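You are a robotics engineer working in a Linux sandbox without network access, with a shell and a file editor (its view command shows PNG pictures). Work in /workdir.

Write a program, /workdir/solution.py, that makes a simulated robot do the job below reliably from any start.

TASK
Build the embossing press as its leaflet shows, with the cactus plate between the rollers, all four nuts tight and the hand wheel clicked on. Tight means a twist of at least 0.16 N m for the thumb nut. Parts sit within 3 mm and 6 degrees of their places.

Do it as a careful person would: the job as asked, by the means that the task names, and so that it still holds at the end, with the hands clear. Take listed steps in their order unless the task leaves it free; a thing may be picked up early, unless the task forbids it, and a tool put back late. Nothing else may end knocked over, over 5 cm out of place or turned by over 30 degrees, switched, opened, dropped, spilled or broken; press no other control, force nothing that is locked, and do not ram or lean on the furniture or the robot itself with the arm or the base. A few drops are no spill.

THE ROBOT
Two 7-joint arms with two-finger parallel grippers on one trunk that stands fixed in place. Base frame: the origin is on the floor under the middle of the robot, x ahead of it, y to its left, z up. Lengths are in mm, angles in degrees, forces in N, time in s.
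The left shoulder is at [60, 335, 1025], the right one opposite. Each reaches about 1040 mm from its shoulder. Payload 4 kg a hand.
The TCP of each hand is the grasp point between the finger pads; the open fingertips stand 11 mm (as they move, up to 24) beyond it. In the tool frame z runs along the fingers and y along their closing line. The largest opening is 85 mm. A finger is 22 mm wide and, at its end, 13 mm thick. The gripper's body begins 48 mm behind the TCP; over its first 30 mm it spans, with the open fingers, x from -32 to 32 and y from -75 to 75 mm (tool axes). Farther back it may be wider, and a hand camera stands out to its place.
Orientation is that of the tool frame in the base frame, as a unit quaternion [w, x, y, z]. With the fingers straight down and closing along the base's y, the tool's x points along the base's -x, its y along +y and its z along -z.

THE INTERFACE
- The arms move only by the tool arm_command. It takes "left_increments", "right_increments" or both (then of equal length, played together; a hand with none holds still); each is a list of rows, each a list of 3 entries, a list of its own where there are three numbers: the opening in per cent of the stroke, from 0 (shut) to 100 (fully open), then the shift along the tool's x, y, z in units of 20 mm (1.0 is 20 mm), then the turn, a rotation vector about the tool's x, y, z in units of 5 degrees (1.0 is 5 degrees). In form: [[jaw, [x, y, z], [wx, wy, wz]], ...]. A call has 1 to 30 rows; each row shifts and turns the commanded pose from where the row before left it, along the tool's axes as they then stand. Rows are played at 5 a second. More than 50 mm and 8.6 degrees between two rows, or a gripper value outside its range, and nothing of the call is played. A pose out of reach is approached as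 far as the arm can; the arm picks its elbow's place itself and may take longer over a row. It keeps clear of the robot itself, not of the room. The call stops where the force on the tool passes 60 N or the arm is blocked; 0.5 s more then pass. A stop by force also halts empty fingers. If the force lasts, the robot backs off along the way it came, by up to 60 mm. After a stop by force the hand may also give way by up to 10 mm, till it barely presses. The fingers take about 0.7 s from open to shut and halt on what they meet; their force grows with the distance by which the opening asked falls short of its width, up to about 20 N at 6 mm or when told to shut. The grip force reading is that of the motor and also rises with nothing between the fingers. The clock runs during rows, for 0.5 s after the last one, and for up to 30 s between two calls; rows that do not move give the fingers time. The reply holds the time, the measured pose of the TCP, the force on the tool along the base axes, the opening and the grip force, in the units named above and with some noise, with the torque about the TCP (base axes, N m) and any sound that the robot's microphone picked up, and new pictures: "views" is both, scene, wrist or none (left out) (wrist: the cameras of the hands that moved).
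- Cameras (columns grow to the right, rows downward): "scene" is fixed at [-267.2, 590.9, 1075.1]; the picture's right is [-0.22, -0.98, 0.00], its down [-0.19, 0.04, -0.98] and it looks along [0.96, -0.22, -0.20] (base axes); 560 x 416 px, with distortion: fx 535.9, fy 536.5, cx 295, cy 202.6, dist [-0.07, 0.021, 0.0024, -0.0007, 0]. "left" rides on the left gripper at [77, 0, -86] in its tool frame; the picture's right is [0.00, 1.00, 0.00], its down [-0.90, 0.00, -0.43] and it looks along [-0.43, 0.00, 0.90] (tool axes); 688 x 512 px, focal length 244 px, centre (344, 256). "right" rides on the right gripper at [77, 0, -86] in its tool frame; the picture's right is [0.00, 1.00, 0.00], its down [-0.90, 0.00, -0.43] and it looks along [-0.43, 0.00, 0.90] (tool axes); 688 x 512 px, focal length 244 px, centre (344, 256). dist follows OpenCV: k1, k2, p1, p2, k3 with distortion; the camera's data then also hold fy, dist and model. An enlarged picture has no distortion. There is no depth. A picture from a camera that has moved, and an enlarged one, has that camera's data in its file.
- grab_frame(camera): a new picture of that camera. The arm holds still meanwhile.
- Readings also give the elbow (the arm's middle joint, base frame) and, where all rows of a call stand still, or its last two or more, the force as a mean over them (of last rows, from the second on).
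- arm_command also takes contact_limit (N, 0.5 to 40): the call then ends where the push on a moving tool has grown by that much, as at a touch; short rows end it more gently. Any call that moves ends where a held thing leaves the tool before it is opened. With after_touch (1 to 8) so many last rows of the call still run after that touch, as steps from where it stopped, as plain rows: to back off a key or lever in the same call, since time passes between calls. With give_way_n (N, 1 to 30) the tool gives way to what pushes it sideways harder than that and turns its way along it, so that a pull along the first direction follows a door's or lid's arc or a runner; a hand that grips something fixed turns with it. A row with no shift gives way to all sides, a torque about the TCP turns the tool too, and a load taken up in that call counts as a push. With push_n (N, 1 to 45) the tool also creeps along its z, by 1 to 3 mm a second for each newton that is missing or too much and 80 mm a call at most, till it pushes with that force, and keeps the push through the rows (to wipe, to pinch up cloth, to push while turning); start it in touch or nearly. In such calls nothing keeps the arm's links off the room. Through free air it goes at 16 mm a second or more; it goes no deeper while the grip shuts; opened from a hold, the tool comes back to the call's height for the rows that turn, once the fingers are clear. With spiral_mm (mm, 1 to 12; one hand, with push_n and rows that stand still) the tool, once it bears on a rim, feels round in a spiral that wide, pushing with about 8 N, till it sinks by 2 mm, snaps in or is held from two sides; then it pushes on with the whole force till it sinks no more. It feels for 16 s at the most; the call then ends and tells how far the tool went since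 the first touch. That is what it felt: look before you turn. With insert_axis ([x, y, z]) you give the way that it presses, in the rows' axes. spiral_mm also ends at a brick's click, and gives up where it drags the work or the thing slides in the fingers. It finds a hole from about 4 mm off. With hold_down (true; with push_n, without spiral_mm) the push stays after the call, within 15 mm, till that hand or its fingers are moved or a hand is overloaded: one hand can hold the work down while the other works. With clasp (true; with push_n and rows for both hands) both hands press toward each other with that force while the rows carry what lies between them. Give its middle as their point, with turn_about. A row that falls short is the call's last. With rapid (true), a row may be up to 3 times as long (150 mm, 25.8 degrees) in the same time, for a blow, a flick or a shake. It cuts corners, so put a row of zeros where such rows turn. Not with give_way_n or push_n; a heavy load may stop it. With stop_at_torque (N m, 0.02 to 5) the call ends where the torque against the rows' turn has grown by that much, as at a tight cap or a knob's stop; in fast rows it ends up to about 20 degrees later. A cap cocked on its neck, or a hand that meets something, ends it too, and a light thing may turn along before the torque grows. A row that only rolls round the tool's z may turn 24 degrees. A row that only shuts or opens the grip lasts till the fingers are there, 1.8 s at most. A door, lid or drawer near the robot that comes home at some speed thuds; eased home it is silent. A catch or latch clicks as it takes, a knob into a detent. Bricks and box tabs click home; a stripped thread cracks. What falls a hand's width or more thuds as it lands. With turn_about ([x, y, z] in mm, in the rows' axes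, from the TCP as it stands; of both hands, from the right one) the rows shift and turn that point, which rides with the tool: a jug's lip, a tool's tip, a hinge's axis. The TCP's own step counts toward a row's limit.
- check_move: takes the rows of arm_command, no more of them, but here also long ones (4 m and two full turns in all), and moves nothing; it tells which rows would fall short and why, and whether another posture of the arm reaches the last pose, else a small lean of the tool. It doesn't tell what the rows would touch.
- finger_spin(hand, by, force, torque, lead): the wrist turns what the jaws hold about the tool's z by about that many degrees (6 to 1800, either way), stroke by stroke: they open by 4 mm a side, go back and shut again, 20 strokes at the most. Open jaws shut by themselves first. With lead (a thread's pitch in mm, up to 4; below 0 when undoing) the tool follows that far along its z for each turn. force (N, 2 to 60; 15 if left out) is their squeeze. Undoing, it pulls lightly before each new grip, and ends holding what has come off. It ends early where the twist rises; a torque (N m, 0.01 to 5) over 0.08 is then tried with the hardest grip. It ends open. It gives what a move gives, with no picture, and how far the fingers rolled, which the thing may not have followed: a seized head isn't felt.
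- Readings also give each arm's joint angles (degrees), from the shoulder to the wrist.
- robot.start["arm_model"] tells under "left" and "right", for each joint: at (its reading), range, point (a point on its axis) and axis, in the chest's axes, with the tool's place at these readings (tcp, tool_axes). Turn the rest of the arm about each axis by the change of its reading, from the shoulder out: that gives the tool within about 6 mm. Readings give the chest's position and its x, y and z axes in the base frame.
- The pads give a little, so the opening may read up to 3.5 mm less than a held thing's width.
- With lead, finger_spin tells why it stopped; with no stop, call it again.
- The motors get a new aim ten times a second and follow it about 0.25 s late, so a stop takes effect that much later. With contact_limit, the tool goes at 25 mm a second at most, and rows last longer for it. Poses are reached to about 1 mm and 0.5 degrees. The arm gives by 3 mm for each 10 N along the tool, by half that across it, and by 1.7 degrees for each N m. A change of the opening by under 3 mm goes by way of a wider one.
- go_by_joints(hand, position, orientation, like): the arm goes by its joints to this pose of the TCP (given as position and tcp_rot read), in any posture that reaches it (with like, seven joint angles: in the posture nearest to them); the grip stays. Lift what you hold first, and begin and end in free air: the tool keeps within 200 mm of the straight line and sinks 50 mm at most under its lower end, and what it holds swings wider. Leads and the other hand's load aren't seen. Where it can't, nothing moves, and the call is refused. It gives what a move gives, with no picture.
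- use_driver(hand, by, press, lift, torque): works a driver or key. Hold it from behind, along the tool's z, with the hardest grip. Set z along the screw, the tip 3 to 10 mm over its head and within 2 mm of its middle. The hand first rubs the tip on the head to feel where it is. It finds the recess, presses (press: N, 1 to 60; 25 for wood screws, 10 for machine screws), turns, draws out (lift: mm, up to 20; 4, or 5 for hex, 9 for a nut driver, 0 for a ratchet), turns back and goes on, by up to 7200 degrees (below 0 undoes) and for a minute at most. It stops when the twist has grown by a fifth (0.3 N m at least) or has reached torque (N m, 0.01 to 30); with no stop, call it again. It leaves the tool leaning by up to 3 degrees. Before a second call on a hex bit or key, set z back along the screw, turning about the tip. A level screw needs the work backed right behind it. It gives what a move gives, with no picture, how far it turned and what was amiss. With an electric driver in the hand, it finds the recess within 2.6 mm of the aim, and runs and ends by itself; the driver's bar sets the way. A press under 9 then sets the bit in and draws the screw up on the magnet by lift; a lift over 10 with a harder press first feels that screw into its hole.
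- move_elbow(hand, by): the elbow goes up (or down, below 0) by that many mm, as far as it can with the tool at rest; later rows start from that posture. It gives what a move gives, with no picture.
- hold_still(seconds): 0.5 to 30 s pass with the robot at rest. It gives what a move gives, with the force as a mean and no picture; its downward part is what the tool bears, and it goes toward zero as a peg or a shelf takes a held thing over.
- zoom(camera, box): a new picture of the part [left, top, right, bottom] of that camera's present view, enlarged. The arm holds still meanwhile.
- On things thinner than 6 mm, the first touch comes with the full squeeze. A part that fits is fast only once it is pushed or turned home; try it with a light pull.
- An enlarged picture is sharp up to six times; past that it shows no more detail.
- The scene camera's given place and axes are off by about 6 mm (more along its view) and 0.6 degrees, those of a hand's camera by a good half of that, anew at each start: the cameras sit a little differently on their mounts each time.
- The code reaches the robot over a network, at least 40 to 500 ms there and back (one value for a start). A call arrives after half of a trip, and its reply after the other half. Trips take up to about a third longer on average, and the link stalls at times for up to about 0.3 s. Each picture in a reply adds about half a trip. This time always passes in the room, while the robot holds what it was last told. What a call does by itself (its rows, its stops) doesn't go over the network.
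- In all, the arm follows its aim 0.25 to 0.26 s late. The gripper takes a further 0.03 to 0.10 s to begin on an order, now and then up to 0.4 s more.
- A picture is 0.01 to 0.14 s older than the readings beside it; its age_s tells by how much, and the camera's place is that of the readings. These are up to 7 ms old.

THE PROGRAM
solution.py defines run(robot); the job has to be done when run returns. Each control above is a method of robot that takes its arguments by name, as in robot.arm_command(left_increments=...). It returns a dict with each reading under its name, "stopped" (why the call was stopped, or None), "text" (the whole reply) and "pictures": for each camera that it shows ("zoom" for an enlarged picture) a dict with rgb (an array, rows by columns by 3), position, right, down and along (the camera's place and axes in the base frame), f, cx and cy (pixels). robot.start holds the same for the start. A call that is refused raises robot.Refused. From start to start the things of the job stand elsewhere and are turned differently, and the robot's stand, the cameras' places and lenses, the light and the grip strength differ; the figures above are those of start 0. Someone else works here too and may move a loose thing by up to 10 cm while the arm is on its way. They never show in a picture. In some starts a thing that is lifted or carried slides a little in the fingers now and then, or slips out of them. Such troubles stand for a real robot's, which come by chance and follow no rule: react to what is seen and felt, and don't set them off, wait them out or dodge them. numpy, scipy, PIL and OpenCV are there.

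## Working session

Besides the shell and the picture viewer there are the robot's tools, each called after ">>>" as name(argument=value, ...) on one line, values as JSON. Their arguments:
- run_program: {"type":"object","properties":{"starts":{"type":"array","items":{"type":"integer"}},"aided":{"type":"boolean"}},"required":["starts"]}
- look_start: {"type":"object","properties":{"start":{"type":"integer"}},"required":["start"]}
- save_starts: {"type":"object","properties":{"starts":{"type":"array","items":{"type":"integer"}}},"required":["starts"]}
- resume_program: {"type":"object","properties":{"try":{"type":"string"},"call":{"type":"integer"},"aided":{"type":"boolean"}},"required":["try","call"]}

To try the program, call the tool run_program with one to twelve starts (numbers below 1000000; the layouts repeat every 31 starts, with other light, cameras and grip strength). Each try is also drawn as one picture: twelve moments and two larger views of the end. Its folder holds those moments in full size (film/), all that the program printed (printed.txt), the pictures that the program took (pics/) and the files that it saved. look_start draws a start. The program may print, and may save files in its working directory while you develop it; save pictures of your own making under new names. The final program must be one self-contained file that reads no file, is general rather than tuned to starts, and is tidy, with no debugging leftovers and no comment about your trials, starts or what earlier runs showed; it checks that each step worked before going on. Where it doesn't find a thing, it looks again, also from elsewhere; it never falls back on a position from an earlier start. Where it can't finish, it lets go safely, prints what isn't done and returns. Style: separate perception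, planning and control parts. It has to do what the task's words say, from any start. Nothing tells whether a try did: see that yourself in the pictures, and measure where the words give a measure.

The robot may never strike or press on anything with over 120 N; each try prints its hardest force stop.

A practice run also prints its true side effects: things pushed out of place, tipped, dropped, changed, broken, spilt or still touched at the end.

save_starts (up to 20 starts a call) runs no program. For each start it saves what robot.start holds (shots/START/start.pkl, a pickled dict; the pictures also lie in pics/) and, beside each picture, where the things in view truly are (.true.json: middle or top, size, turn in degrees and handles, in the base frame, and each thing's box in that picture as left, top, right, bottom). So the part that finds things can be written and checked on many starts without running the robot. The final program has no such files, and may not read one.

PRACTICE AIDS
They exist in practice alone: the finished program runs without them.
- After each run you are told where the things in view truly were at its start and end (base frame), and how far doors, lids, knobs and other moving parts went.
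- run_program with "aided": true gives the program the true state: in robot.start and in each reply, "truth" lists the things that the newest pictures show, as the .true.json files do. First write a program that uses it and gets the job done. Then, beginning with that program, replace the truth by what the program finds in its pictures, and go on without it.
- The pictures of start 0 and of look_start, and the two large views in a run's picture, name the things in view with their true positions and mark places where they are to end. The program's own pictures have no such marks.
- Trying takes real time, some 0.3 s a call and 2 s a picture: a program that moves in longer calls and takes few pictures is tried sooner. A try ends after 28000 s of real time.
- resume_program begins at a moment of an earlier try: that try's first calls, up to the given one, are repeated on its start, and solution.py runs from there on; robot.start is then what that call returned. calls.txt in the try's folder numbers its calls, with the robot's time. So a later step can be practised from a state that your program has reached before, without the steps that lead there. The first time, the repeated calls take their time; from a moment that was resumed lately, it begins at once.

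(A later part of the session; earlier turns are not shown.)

```bash
cd /workdir; ls; ls runs | tail -30; wc -l src/*; cat dev/build.py; cat dev/stress.py
```

```text
dev
pics
runs
shots
solution.py
src
start0
view
029_start175
029_start177
029_start178
029_start179
029_start180
029_start181
030_start182
030_start183
030_start185
030_start186
030_start187
030_start188
030_start189
030_start190
030_start194
030_start203
030_start206
030_start215
031_start191
031_start192
031_start193
031_start195
031_start196
031_start197
031_start198
031_start199
031_start200
031_start201
031_start202
031_start212
   225 src/00_geometry.py
   278 src/10_models.py
   270 src/20_view.py
   532 src/30_scene.py
   297 src/40_planning.py
   471 src/50_grips.py
   168 src/60_arm.py
   199 src/65_lookout.py
   443 src/70_job.py
  2883 total
import glob,sys,re
src=''.join(open(f).read() for f in sorted(glob.glob('/workdir/src/*.py')))
if sys.argv[1:]==['final']:
    src=''.join(l for l in src.splitlines(True) if not l.lstrip().startswith('note('))
else:
    for f in sys.argv[1:]: src+='\n\n'+open(f).read()
    src+=open('/workdir/dev/log.py').read()
open('/workdir/solution.py','w').write(src); compile(src,'solution.py','exec'); print(len(src.splitlines()),'lines')
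import zlib as _zl
class _S: rng=None; budget=0; p=0.3; bars=False; plate=None; audited=False
_carry=Handler.carry
def _dev_carry(self,arm,goal):
    if arm.load and _S.budget>0 and _S.rng.random()<_S.p:
        stops=Routes(arm,goal,self.lookout.obstacles()).first()
        if stops:
            way=[arm.aim,*[s.tool for s in stops]]; L=np.array([difference(a,b)[0]+difference(a,b)[1] for a,b in itertools.pairwise(way)])
            k=_S.rng.choice(len(L),p=L/L.sum()); _S.budget-=1
            for stop in stops[:k]: arm.go_by_joints(stop.tool,stop.joints)
            j0,j1=arm.joints.copy(),stops[k].joints
            e0=arm.aim[:3,3]-links(arm.shoulder,j0)[2][:3,3]
            at=lambda s: moved(links(arm.shoulder,j0+s*(j1-j0))[2],e0*(1-s))
            d=min(0.2,22/max(1,difference(way[k],way[k+1])[0]),6/max(1,difference(way[k],way[k+1])[1])); s=_S.rng.uniform(0,1-4*d)
            if s*L[k]>8: arm.go_by_joints(at(s),j0+s*(j1-j0))
            poses=[at(s+i*d) for i in range(1,5)]; w=arm.load.width
            steps=[inverse(a)@b for a,b in itertools.pairwise([arm.aim,*poses])]
            rows=[[o,(t[:3,3]/20).tolist(),(rotation_vector(t)/5).tolist()] for t,o in zip(steps,[0,0]+[min(100,100*(w+12)/FULL_GAP)]*2)]
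            try: arm.arrive(arm.robot.arm_command(**{arm.side+'_increments':rows}),poses[-1])
            except arm.robot.Refused as e: note('DEV refused',e); return _carry(self,arm,goal)
            note('DEVDROP',arm.load.kind.name,show(poses[2]@arm.load.hold)); arm.set_fingers(0)
            raise Trouble('dev drop: left the hand')
    return _carry(self,arm,goal)
Handler.carry=_dev_carry
_install=Fitter.install
def _dev_install(self,step,thing,transfer):
    if step.kind is PLATE and _S.plate is not None:
        transfer=replace(transfer,leave=replace(transfer.leave,tool=moved(transfer.leave.tool,_S.plate))); note('DEVPLATE',_S.plate)
        _install(self,step,thing,transfer); _S.plate=None; return True
    return _install(self,step,thing,transfer)
Fitter.install=_dev_install
def _bars(b):
    for trial in range(3):
        try:
            for arm in b.arms: b.free_hand(arm)
            bar=b.planner.choose(CAP_BAR); point=bar.position.copy(); bar=b.lookout.inspect(bar)
            if bar is None: b.lookout.hunt(CAP_BAR,point); continue
            note('BAR',show(bar.place))
            if abs(bar.place[2,1])>0.9 or any(o.lies_on(bar) for o in b.scene.loose_parts(but=bar)): return
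            tr=b.planner.staging(bar,next(b.planner.takes(bar)))
            if not tr: return
            arm=tr.arm; opts=[]
            for yaw,roll in itertools.product(range(0,360,30),(66,-66)):
                place=pose(tr.place[:3,3],rotation(yaw*Z))@turn(X,roll)@(np.eye(4) if (tr.leave.tool@tr.hold)[2,2]>0 else turn(X,180)); tool=place@inverse(tr.hold)
                tool=moved(tool,(3-height_over_bench(tool,hand_boxes(30)))*Z); P=Posture(arm.shoulder,tool)
                if P.spare>4 and arm_room(arm,P.joints)>15 and min(b.lookout.obstacles().clearance(t,hand_boxes(85),10) for t in(tool,tool@shift(z=-42)))>6: opts.append((-P.spare,yaw,roll,tool))
            if not opts: return
            tool=min(opts,key=lambda o:o[:3])[3]
            b.handler.take(bar,tr); b.handler.carry(arm,tool); note('BARDROP',show(tool@tr.hold))
            arm.load.opening=30; arm.load=None; arm.set_fingers(30); arm.move(arm.aim@shift(z=-42),20); arm.set_fingers(85.4)
            b.scene.things.append(Thing(CAP_BAR,pose([*(tool@tr.hold)[:2,3],5],rotation(heading((tool@tr.hold)[:3,0])*Z)),1.0,1.0))
        except Trouble as t: print('dev',t)
_attempt=Builder.attempt
def _dev_attempt(self,step):
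    if step.name=='front cap bar' and not _S.audited:
        _S.audited=True; self.audit([s for s in self.scene.seated if s.kind is PLATE]); return
    _attempt(self,step)
Builder.attempt=_dev_attempt
def run(robot):
    _S.rng=r=np.random.default_rng(_zl.crc32(robot.start['pictures']['scene']['rgb'].tobytes()))
    b=Builder(robot); b.lookout.find_press(); b.lookout.survey()
    if r.random()<0.4: _bars(b)
    if r.random()<0.5: _S.plate=np.array([r.uniform(-9,9),r.uniform(-4,4),0])
    _S.budget=6
    b.work()
    if not b.open_steps(): b.centre_plate()
    b.stand_down(); b.report()
```

```bash
cd /workdir; for s in 191 192 195 196 198 202; do echo "=== $s"; grep -E "DEVDROP|DEVPLATE|BARDROP|PRINT|MEASURED|DOUBT" runs/031_start$s*/log.txt | cut -c1-220 | head -40; done
```

```text
=== 191
DEVDROP steel roller [-145.3 43.1 55.3 178.6 -0.0 -179.8]
PRINT steel roller: dev drop: left the hand
DEVDROP steel roller [-2.3 27.4 97.6 179.9 -0.0 180.0]
PRINT steel roller: dev drop: left the hand
DEVDROP feed table [21.3 -63.7 116.8 176.4 -0.5 -179.5]
PRINT right feed table: dev drop: left the hand
PRINT right feed table: the feed table didn't come up
DEVDROP feed table [179.8 -39.6 42.9 -80.7 4.2 -178.4]
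PRINT right feed table: dev drop: left the hand
PRINT left feed table: no feed table can be found
PRINT left feed table: no feed table can be found
PRINT left feed table: no feed table can be found
PRINT left feed table: no feed table can be found
PRINT left feed table: no feed table can be found
PRINT left feed table: no feed table can be found
PRINT left feed table: no feed table can be found
PRINT left feed table: no feed table can be found
PRINT left feed table: no feed table can be found
PRINT left feed table: no feed table can be found
PRINT left feed table: no feed table can be found
PRINT left feed table: no feed table can be found
PRINT left feed table: no feed table can be found
PRINT left feed table: no feed table can be found
PRINT left feed table: no feed table can be found
PRINT left feed table: no feed table can be found
PRINT left feed table: no feed table can be found
PRINT left feed table: no feed table can be found
PRINT left feed table: no feed table can be found
PRINT left feed table: no feed table can be found
PRINT Not done: left feed table
PRINT Not done: cactus plate
PRINT Not done: black roller
PRINT Not done: back cap bar
PRINT Not done: front cap bar
PRINT Not done: thumb nut 1
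PRINT Not done: thumb nut 2
PRINT Not done: thumb nut 3
PRINT Not done: thumb nut 4
PRINT Not done: hand wheel
=== 192
PRINT lower front block: the left arm was stopped on its way
DEVDROP steel roller [2.4 24.0 96.6 -179.9 -0.0 -180.0]
PRINT steel roller: dev drop: left the hand
PRINT steel roller: the steel roller is no longer where it was
DEVDROP bearing block [0.5 -57.6 98.9 -179.9 -0.0 -0.0]
PRINT upper front block: dev drop: left the hand
PRINT upper front block: the fingers didn't close on the bearing block
DEVDROP bearing block [54.8 -80.2 39.8 -123.4 36.5 -59.9]
PRINT upper front block: dev drop: left the hand
DEVDROP feed table [169.6 17.3 42.6 -10.8 0.2 -179.9]
PRINT right feed table: dev drop: left the hand
PRINT left feed table: the feed table didn't come up
DEVPLATE [1.7  2.45 0.  ]
DEVDROP black roller [-150.7 62.2 70.6 2.0 -0.1 179.7]
PRINT black roller: dev drop: left the hand
DEVDROP cap bar [135.3 70.1 47.7 4.9 0.1 179.9]
PRINT back cap bar: dev drop: left the hand
MEASURED cactus plate [2.1 2.6 52.6 -0.2 0.1 -0.3] 0.9378999497314168 371
MEASURED cactus plate [0.5 -2.4 52.7 0.1 0.1 0.1] 0.937441207389837 346
MEASURED cactus plate [1.7 -2.7 52.7 0.1 0.3 -0.2] 0.9371659061380067 362
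MEASURED cactus plate [-1.9 -1.4 52.7 0.2 0.0 0.1] 0.9412810264818442 346
PRINT Fitted, but not seen in its seat: cactus plate
=== 195
BARDROP [248.0 -24.0 50.0 0.0 0.0 -114.0]
DEVDROP bearing block [0.5 -51.2 102.2 180.0 -0.0 0.1]
PRINT lower front block: dev drop: left the hand
PRINT upper front block: no bearing block can be found
PRINT upper front block: no bearing block can be found
PRINT upper front block: no bearing block can be found
PRINT upper front block: no bearing block can be found
PRINT upper front block: no bearing block can be found
PRINT upper front block: no bearing block can be found
PRINT upper front block: no bearing block can be found
PRINT upper front block: no bearing block can be found
PRINT upper front block: no bearing block can be found
PRINT upper front block: no bearing block can be found
PRINT upper front block: no bearing block can be found
PRINT upper front block: no bearing block can be found
PRINT upper front block: no bearing block can be found
PRINT upper front block: no bearing block can be found
PRINT upper front block: no bearing block can be found
PRINT upper front block: no bearing block can be found
PRINT upper front block: no bearing block can be found
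PRINT upper front block: no bearing block can be found
PRINT upper front block: no bearing block can be found
PRINT upper front block: no bearing block can be found
PRINT Not done: upper front block
PRINT Not done: right feed table
PRINT Not done: left feed table
PRINT Not done: cactus plate
PRINT Not done: black roller
PRINT Not done: back cap bar
PRINT Not done: front cap bar
PRINT Not done: thumb nut 1
PRINT Not done: thumb nut 2
PRINT Not done: thumb nut 3
PRINT Not done: thumb nut 4
PRINT Not done: hand wheel
=== 196
BARDROP [167.0 -30.0 50.0 0.0 0.0 -114.0]
DEVDROP bearing block [230.6 -32.6 41.3 -126.1 12.5 -2.0]
PRINT upper front block: dev drop: left the hand
PRINT right feed table: the fingers didn't close on the feed table
DEVDROP feed table [-287.5 109.4 40.2 120.1 -3.8 -169.2]
PRINT left feed table: dev drop: left the hand
PRINT left feed table: the fingers didn't close on the feed table
PRINT left feed table: the fingers didn't close on the feed table
DEVDROP feed table [-188.8 21.4 53.6 -10.7 -1.4 -179.2]
PRINT left feed table: dev drop: left the hand
DEVPLATE [-8.58  3.59  0.  ]
DEVDROP cactus plate [-2.2 27.1 114.1 117.7 0.8 -0.5]
PRINT cactus plate: dev drop: left the hand
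DOUBT lower back block
DEVDROP cactus plate [218.3 40.7 88.6 77.6 8.9 2.2]
PRINT cactus plate: dev drop: left the hand
PRINT cactus plate: the fingers didn't close on the cactus plate
PRINT cactus plate: the fingers didn't close on the cactus plate
PRINT cactus plate: the hand wheel has left the hand
DEVPLATE [-8.58  3.59  0.  ]
PRINT cactus plate: the fingers didn't close on the cactus plate
DEVPLATE [-8.58  3.59  0.  ]
PRINT cactus plate: the fingers didn't close on the cactus plate
DEVPLATE [-8.58  3.59  0.  ]
DOUBT cactus plate
MEASURED cactus plate [-8.4 2.8 52.5 -0.0 -0.1 0.4] 0.9261148460546194 354
MEASURED cactus plate [-12.1 0.5 52.4 -0.3 -0.1 -0.1] 0.7997975290958981 305
MEASURED cactus plate [-11.6 -0.8 52.3 -0.8 -0.3 0.3] 0.7823125381637813 346
MEASURED cactus plate [-8.2 1.4 52.3 -0.1 -0.1 -0.1] 0.6383927626872395 324
PRINT Fitted, but not seen in its seat: cactus plate
=== 198
DEVDROP bearing block [80.9 -74.2 52.6 -75.4 0.5 2.3]
PRINT lower back block: dev drop: left the hand
DEVDROP steel roller [2.5 23.8 96.6 -179.9 -0.0 180.0]
PRINT steel roller: dev drop: left the hand
DEVDROP bearing block [103.2 100.0 61.2 179.8 -0.1 -0.0]
PRINT upper back block: dev drop: left the hand
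DEVDROP bearing block [31.0 92.9 101.9 -0.0 -0.1 0.0]
PRINT upper back block: dev drop: left the hand
DEVDROP cactus plate [256.1 93.3 73.2 0.1 -0.1 -0.0]
PRINT upper back block: dev drop: left the hand
DEVDROP bearing block [138.6 -28.0 74.9 -162.9 21.8 -44.9]
PRINT upper front block: dev drop: left the hand
PRINT upper front block: the left arm was stopped on its way
DEVPLATE [4.1  2.94 0.  ]
PRINT back cap bar: the left arm was stopped on its way
DOUBT cactus plate
PRINT back cap bar: the cap bar is no longer where it was
DOUBT cactus plate
PRINT front cap bar: the left arm was stopped on its way
DOUBT cactus plate
PRINT thumb nut 3: the left arm was stopped on its way
MEASURED cactus plate [3.7 3.6 52.2 0.5 -0.3 -0.3] 0.935048398771559 376
MEASURED cactus plate [-0.6 -0.2 52.5 -0.2 0.0 0.2] 0.9401034262128122 319
PRINT The press is built.
=== 202
DEVDROP bearing block [0.8 53.9 102.2 -179.9 -0.1 0.0]
PRINT lower back block: dev drop: left the hand
DEVDROP bearing block [-19.9 -95.0 156.7 -19.7 24.0 -5.5]
PRINT upper front block: dev drop: left the hand
PRINT upper front block: no bearing block can be found
PRINT upper front block: no bearing block can be found
PRINT upper front block: no bearing block can be found
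PRINT upper front block: no bearing block can be found
PRINT upper front block: no bearing block can be found
PRINT upper front block: no bearing block can be found
PRINT upper front block: no bearing block can be found
PRINT upper front block: no bearing block can be found
PRINT upper front block: no bearing block can be found
PRINT upper front block: no bearing block can be found
PRINT upper front block: no bearing block can be found
PRINT upper front block: no bearing block can be found
PRINT upper front block: no bearing block can be found
PRINT upper front block: no bearing block can be found
PRINT upper front block: no bearing block can be found
PRINT upper front block: no bearing block can be found
PRINT upper front block: no bearing block can be found
PRINT Not done: upper front block
PRINT Not done: right feed table
PRINT Not done: left feed table
PRINT Not done: cactus plate
PRINT Not done: black roller
PRINT Not done: back cap bar
PRINT Not done: front cap bar
PRINT Not done: thumb nut 1
PRINT Not done: thumb nut 2
PRINT Not done: thumb nut 3
PRINT Not done: thumb nut 4
PRINT Not done: hand wheel
```

```bash
cd /workdir; python3 dev/build.py final; cat src/70_job.py
```

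```text
2856 lines


# ======================================================================================
# Control: handling the parts
# ======================================================================================

DRAG_PUSH = 4


class Handler:
    """Takes things up, carries them and lays them down."""

    def __init__(self, lookout):
        self.lookout, self.scene = lookout, lookout.scene

    def carry(self, arm, goal):
        if not arm.travel(goal, self.lookout.obstacles()):
            raise Trouble(f"the {arm.side} arm finds no clear way")

    def reach(self, thing, transfer, deeper=0.0):
        """Brings the open fingers round a thing, by a last look from just over it. Gives its pose in the tool's axes.

        They go deeper than planned by so much as is asked and the bench allows.
        """
        arm, stance, kind = transfer.arm, transfer.take, thing.kind
        self.lookout.engage(arm)
        self.carry(arm, stance.tool @ shift(z=-APPROACH))
        seen = self.scene.recheck(thing, arm.zoom(around(thing, 15)))
        note("hover", show(seen.place), seen.support, seen.count, difference(seen.place, thing.place))
        if seen.support < 0.55 * thing.score:
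            raise Trouble(f"the {kind.name} is no longer where it was")
        planned = kind.nearest(seen.place, thing.place) @ inverse(thing.place) @ stance.tool
        spare = height_over_bench(planned, hand_boxes(transfer.width)) - BENCH_GAP
        tool = moved(planned, -(spare if spare < 1 else min(spare, deeper)) * Z)
        arm.opening, arm.way_out = stance.opening, tool @ shift(z=-APPROACH)
        arm.play([arm.way_out] * 2 + [arm.way_out @ shift(z=8)])
        entry = tool @ shift(z=stance.lead)
        if not arm.move(entry, 4, contact_limit=6) and (inverse(arm.measured) @ entry)[2, 3] > 2.5:
            raise Trouble(f"the fingers met something on their way to the {kind.name}")
        if stance.lead:
            arm.shut_at_depth(transfer.width)
        return inverse(tool) @ planned @ transfer.hold

    def take(self, thing, transfer):
        """Grips a thing and lifts it. The thin plate is gripped so deep that it is let go just above its place."""
        arm, kind = transfer.arm, thing.kind
        arm.misses.append(transfer.take.tool)
        hold = self.reach(thing, transfer, 2.0 * (kind is PLATE))
        arm.set_fingers(transfer.width - 10)
        if arm.gap > transfer.width - 4.5:
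            arm.set_fingers(0)
        arm.load = Load(kind, hold, transfer.width, transfer.leave.opening)
        if not arm.holding:
            arm.load = None
            arm.set_fingers(transfer.take.opening)
            raise Trouble(f"the fingers didn't close on the {kind.name}")
        self.scene.things.remove(thing)
        arm.way_out = moved(arm.aim, transfer.lift)
        if not arm.move(arm.way_out, 6):
            raise Trouble(f"the {kind.name} didn't come up")
        arm.way_out = None
        arm.misses.pop()

    def check_hold(self, arm, slack, points=np.zeros((0, 3))):
        """Finds how the held thing sits in the hand, by a view that also takes in the points.

        Gives the view, or None if the thing doesn't sit as it should.
        """
        load = arm.load
        if not arm.holding:
            raise Trouble(f"the {load.kind.name} has left the hand")
        view = arm.zoom(np.vstack([around(Thing(load.kind, arm.aim @ load.hold), 12), points]))
        tool = view.pose @ inverse(arm.mount)
        found = find_in_hand(load.kind.shape, tool, load.hold, view, slack, self.scene.solids())
        note("in hand", show(inverse(tool @ load.hold) @ found.place), found.support, found.count)
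        if found.support < 0.35 and found.count > 20:
            return None
        load.hold = inverse(tool) @ load.kind.nearest(found.place, tool @ load.hold)
        return view

    def require_hold(self, arm, slack, points=np.zeros((0, 3))):
        view = self.check_hold(arm, slack, points)
        if view is None:
            raise Trouble(f"the {arm.load.kind.name} doesn't sit in the hand as it should")
        return view

    def let_go(self, arm):
        opening, arm.load = arm.load.opening, None
        arm.set_fingers(opening)
        arm.way_out = arm.aim @ shift(z=-APPROACH)
        self.withdraw(arm)

    def withdraw(self, arm):
        """Takes the hand back the way it came in."""
        way_out, arm.way_out = arm.way_out, None
        if way_out is not None:
            arm.move(way_out, 8)
        if not arm.load and arm.opening < FULL_GAP:
            arm.set_fingers(FULL_GAP)

    def lay(self, arm, place):
        """Lowers the held thing to a place on the bench till it touches, and lets go."""
        kind = arm.load.kind
        self.carry(arm, moved(place, LIFT * Z) @ inverse(arm.load.hold))
        self.check_hold(arm, CARRIED)
        arm.way_out, tool = arm.aim, place @ inverse(arm.load.hold)
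        near, beyond = moved(tool, 5 * Z), moved(tool, -3 * Z)
        arm.play(interpolate(arm.aim, near, 5) + interpolate(near, beyond, 1.5), contact_limit=3)
        if not arm.holding:
            raise Trouble(f"the {kind.name} has left the hand")
        self.scene.things.append(Thing(kind, kind.settled(place), Scene.GOOD, 1.0))
        self.let_go(arm)

    def set_down(self, arm):
        """Lowers what is still held straight down till something touches, and lets go."""
        if arm.load:
            arm.move(moved(arm.aim, -height_over_bench(arm.aim, arm.boxes) * Z), 3, contact_limit=3)
            self.let_go(arm)

    def relay(self, thing, transfer):
        """Moves a thing to another place on the bench."""
        note("STAGING", thing.kind.name, transfer.arm.side, show(inverse(transfer.hold)), show(transfer.take.tool), show(transfer.leave.tool), transfer.take.opening, transfer.cost)
        self.take(thing, transfer)
        self.check_hold(transfer.arm, JUST_TAKEN)
        self.lay(transfer.arm, transfer.place)

    def drag(self, thing, drag):
        """Draws a thing along the bench under the shut fingertips."""
        arm = drag.arm
        note("DRAG", thing.kind.name, arm.side, show(drag.tool), drag.way)
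        self.lookout.engage(arm)
        arm.set_fingers(0)
        self.carry(arm, moved(drag.tool, LIFT * Z))
        arm.way_out, near = arm.aim, moved(drag.tool, 7 * Z)
        arm.play(interpolate(arm.aim, near, 5) + interpolate(near, moved(near, -11 * Z), 1), contact_limit=3)
        start = arm.aim
        if start[2, 3] < near[2, 3]:
            arm.move(moved(start, drag.way), 3, push_n=DRAG_PUSH, insert_axis=(-Z @ start[:3, :3]).tolist())
            note("dragged", arm.measured[:3, 3] - start[:3, 3], arm.force)
            thing.place = moved(thing.place, (arm.measured - start)[:3, 3] * [1, 1, 0])
        arm.aim, arm.way_out = arm.measured, moved(arm.measured, LIFT * Z)
        self.withdraw(arm)


# ======================================================================================
# Control: fitting a part into the press
# ======================================================================================

NUT_PITCH = 1.0
NUT_TORQUE = 0.3
NUT_THREAD = 5.5
WHEEL_PUSH = 14
# How far short of its seat a part may stop when it has found its way in. The nut stops on its thread
# and the wheel at its catch; with the plate, the fingertips meet the feed table first.
SHORTFALLS = collections.defaultdict(lambda: 2.5, {NUT: NUT_THREAD + 1.5, WHEEL: 9.0, PLATE: 5.5})


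class Fitter:
    """Takes a step's part up, brings it home and makes it fast."""

    def __init__(self, handler):
        self.handler, self.scene = handler, handler.scene

    def align(self, arm, step, seat):
        """Brings the held part in line with its seat, by pictures that show both it and the frame."""
        load, goal = arm.load, moved(seat, -step.standoff * step.way)
        for _ in range(3):
            view = self.handler.require_hold(arm, CARRIED, PRESS_TOP)
            offset = self.scene.press_offset(view, [(step.kind.shape, arm.aim @ load.hold)])
            arm.aim = between(arm.aim, inverse(offset) @ arm.aim, 0.9)
            distance, degrees = difference(arm.aim @ load.hold, goal)
            if not arm.move(goal @ inverse(load.hold), 5, contact_limit=6):
                raise Trouble(f"the {step.kind.name} met something before its seat")
            if distance < 3.5 and degrees < 2.5:
                return

    @staticmethod
    def to_go(arm, step):
        """How far the held part is from its seat, along its way in."""
        return (step.seat - arm.measured @ arm.load.hold)[:3, 3] @ step.way

    def insert(self, arm, step, seat):
        """Moves the aligned part in till it bears on something, and feels for the way in if that is too early."""
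        home, poses = seat @ inverse(arm.load.hold), [arm.aim]
        for distance, stride in ((step.entry + 2, 5), (max(step.entry - 5, 3), 2), (3, 5), (-2.5, 1.5)):
            if distance < (home - poses[-1])[:3, 3] @ step.way:
                poses += interpolate(poses[-1], moved(home, -distance * step.way), stride)
        arm.play(poses[1:], contact_limit=6)
        note("inserted", self.to_go(arm, step), show(inverse(home) @ arm.measured), arm.force)
        if self.to_go(arm, step) > SHORTFALLS[step.kind] and arm.holding:
            arm.feel_in(step.way, 2.5 if step.kind is WHEEL else 4)
            note("spiralled", self.to_go(arm, step), show(inverse(home) @ arm.measured), arm.force)

    def is_home(self, arm, step):
        self.handler.require_hold(arm, CARRIED, PRESS_TOP)
        note("to go", self.to_go(arm, step))
        return self.to_go(arm, step) < (SHORTFALLS[PLATE] if step.kind is PLATE else 3)

    @staticmethod
    def run_down(arm, travel):
        """Turns a nut down its stud till it takes the torque; tells whether it did so after about that travel."""
        rolled, due = 0, 360 * travel / NUT_PITCH
        for _ in range(6):
            rolled += arm.spin(by=1800, torque=NUT_TORQUE, lead=NUT_PITCH)
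            if "twist" in arm.stopped:
                rolled += arm.spin(by=60, torque=NUT_TORQUE, lead=NUT_PITCH)
                note("spun", rolled, due)
                if "twist" in arm.stopped or rolled > 0.9 * due:
                    return rolled > 0.5 * due
        return False

    def screw_on(self, arm, step):
        """Screws the held nut tight. If it doesn't take its thread, it is turned back and stays in the hand."""
        if not self.is_home(arm, replace(step, seat=moved(step.seat, NUT_THREAD * Z))):
            return False
        if self.run_down(arm, NUT_THREAD):
            return True
        arm.spin(by=-900, lead=-NUT_PITCH)
        arm.set_fingers(0)
        return False

    def tighten(self, step, nut, transfer):
        """Goes on with a nut that has been let go part of the way down its stud."""
        self.handler.reach(nut, transfer)
        if self.run_down(transfer.arm, nut.position[2] - step.seat[2, 3] - 1.5):
            self.scene.things.remove(nut)
            self.scene.seated[step] = Thing(NUT, step.seat)
        self.handler.withdraw(transfer.arm)

    def click_on(self, arm, step):
        """Pushes the wheel on till its catch is heard to snap."""
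        if "snap" not in arm.sounds and arm.holding and self.to_go(arm, step) < 11:
            arm.move(moved(arm.aim, (self.to_go(arm, step) + 4) * step.way), 0.8, contact_limit=WHEEL_PUSH)
        note("pushed", self.to_go(arm, step), arm.sounds)
        return "snap" in arm.sounds and self.is_home(arm, step)

    def install(self, step, thing, transfer):
        """Takes a part up, puts it in its seat and lets go; tells whether a look from there shows it seated."""
        arm, handler = transfer.arm, self.handler
        finish = {NUT: self.screw_on, WHEEL: self.click_on}.get(step.kind, self.is_home)
        note("TRANSFER", arm.side, show(inverse(transfer.hold)), show(transfer.take.tool), show(transfer.leave.tool), transfer.lift, transfer.take.opening, transfer.leave.opening, transfer.cost)
        handler.take(thing, transfer)
        handler.require_hold(arm, JUST_TAKEN)
        handler.carry(arm, moved(transfer.place, -step.standoff * step.way) @ inverse(arm.load.hold))
        for _ in range(3):
            self.align(arm, step, transfer.place)
            arm.way_out, arm.sounds = arm.aim, ""
            self.insert(arm, step, transfer.place)
            if finish(arm, step):
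                handler.let_go(arm)
                self.scene.seated[step] = part = Thing(step.kind, step.seat)
                return self.scene.shows_seated(step, [arm.zoom(np.vstack([around(part, 5), PRESS_TOP]))])
            handler.withdraw(arm)
        raise Trouble(f"the {step.kind.name} doesn't go in")

    def slide_home(self, thing, transfer):
        """Slides a part that has shifted in the press back to its seat."""
        arm = transfer.arm
        home = transfer.place @ inverse(self.handler.reach(thing, transfer))
        arm.set_fingers(0)
        arm.move(moved(home, (arm.aim - home)[2, 3] * Z), 1.0, contact_limit=12)
        arm.set_fingers(transfer.leave.opening)
        self.handler.withdraw(arm)


# ======================================================================================
# Control: the job
# ======================================================================================

class Builder:
    """Works through the leaflet's steps, and sorts out what goes wrong on the way."""

    ATTEMPTS = 20

    def __init__(self, robot):
        self.lookout = Lookout(robot)
        self.scene, self.arms = self.lookout.scene, self.lookout.arms
        self.planner = Planner(self.scene, self.arms)
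        self.handler = Handler(self.lookout)
        self.fitter = Fitter(self.handler)
        self.unconfirmed = set()

    def trace(self, step):
        """Looks for a part that wasn't seen in its seat. If it is found lying elsewhere, it is to be fitted again."""
        part = self.scene.seated.pop(step)
        note("DOUBT", step.name)
        for _ in range(3):
            stray = self.lookout.hunt(step.kind, part.position)
            stray = stray and self.lookout.inspect(stray)
            in_seat = stray and (stray.is_at(step.seat, 4, 7) or self.scene.is_built_in(stray, step))
            if stray and stray.score > Scene.GOOD and not in_seat:
                return
            self.scene.drop([stray])
            if in_seat and step.kind is PLATE:
                part.place = pose(stray.position)
            if in_seat or not self.lookout.missing_from_press([step]):
                break
        else:
            self.unconfirmed.add(step)
        self.scene.seated[step] = part

    def audit(self, steps):
        """Checks that the steps' parts are in their seats."""
        self.unconfirmed -= set(steps)
        for step in self.lookout.missing_from_press(steps):
            self.trace(step)

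    def free_hand(self, arm):
        """Ends a move that went wrong: what is still held is laid down, and what has dropped is looked for."""
        load, point = arm.load, arm.measured[:3, 3]
        if load and not arm.holding:
            arm.load, arm.opening = None, load.opening
        self.handler.withdraw(arm)
        stance = arm.load and self.planner.put_down(arm)
        if stance:
            load.opening = stance.opening
            self.handler.lay(arm, stance.tool @ load.hold)
        elif load:
            self.handler.set_down(arm)
            self.lookout.hunt(load.kind, point)
            if length(point[:2]) < 220:
                self.audit(list(self.scene.seated))

    def make_room(self, thing, others):
        """Moves the first of the other things that can be moved out of a thing's way; tells whether one could."""
        for other in others:
            other = other in self.scene.things and self.lookout.inspect(other)
            transfer = other and self.planner.aside(other, thing)
            if transfer:
                self.handler.relay(other, transfer)
                return True
        return False

    def draw_out(self, thing):
        """Drags a thing out of a tight place; tells whether there was a way to."""
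        drag = self.planner.drag(thing)
        if drag:
            self.handler.drag(thing, drag)
        return bool(drag)

    def attempt(self, step):
        """Does the next thing that brings a step nearer."""
        kind = step.kind
        if min((thing.failures for thing in self.scene.all(kind)), default=3) in (3, 7):
            self.lookout.hunt(kind, self.arms[0].aim[:3, 3])
        if not self.scene.all(kind):
            raise Trouble(f"no {kind.name} can be found")
        wanted = self.planner.choose(kind)
        point = wanted.position.copy()
        thing = self.lookout.inspect(wanted)
        if thing is None:
            self.lookout.hunt(kind, point)
            return
        thing.failures += 1
        if kind is NUT and thing.is_at(step.seat, NUT_THREAD + 2, 7) and thing.failures % 2:
            transfer = self.planner.spin(step, thing)
            if transfer:
                self.fitter.tighten(step, thing, transfer)
            return
        hindrance = self.planner.hindrance(step, thing)
        if hindrance and thing.failures < 5 and self.make_room(thing, [hindrance]) or thing not in self.scene.things:
            return
        if thing.failures % 4 == 0 and self.draw_out(thing):
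            return
        transfer, to_seat = self.planner.toward_seat(step, thing)
        if to_seat:
            if not self.fitter.install(step, thing, transfer):
                self.audit([step])
        elif transfer:
            self.handler.relay(thing, transfer)
        elif not self.make_room(thing, self.planner.neighbours(thing)) and not self.draw_out(thing):
            raise Trouble(f"the {kind.name} can't be taken hold of")

    def centre_plate(self):
        """The plate lies loose between the rollers. It is slid back if the later steps have shifted it."""
        step = next(step for step in STEPS if step.kind is PLATE)
        for _ in range(4):
            try:
                self.handler.withdraw(self.arms[0])
                plate = self.scene.measure_seated(step, self.lookout.press_views())
                if plate.is_at(step.seat, 1.8, 2):
                    return
                transfer = self.planner.slide(step, plate)
                if transfer:
                    self.fitter.slide_home(plate, transfer)
            except Trouble as trouble:
                print(f"{step.name}: {trouble}")
        self.unconfirmed.add(step)

    def open_steps(self):
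        return [step for step in STEPS if step not in self.scene.seated]

    def work(self):
        """Goes on till every part is seated or a step has used up its attempts."""
        attempts = collections.Counter()
        while self.open_steps() and attempts[step := self.open_steps()[0]] < self.ATTEMPTS:
            attempts[step] += 1
            note("STEP", step.name, dump(self))
            try:
                for arm in self.arms:
                    self.free_hand(arm)
                if step is self.open_steps()[0]:
                    self.attempt(step)
                if not self.open_steps():
                    self.audit(STEPS)
            except Trouble as trouble:
                print(f"{step.name}: {trouble}")

    def stand_down(self):
        """Empties the hands and takes them away from the bench."""
        actions = (self.free_hand, self.free_hand, self.handler.set_down, self.lookout.park)
        for action, arm in itertools.product(actions, self.arms):
            try:
                action(arm)
            except Trouble as trouble:
                print(trouble)

    def build(self):
        try:
            self.lookout.find_press()
            self.lookout.survey()
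        except Trouble as trouble:
            print(trouble)
        else:
            self.work()
            if not self.open_steps():
                self.centre_plate()
            self.stand_down()

    def report(self):
        for step in STEPS:
            if step not in self.scene.seated:
                print(f"Not done: {step.name}")
            elif step in self.unconfirmed:
                print(f"Fitted, but not seen in its seat: {step.name}")
        if not self.open_steps() and not self.unconfirmed:
            print("The press is built.")


def run(robot):
    builder = Builder(robot)
    builder.build()
    builder.report()
```

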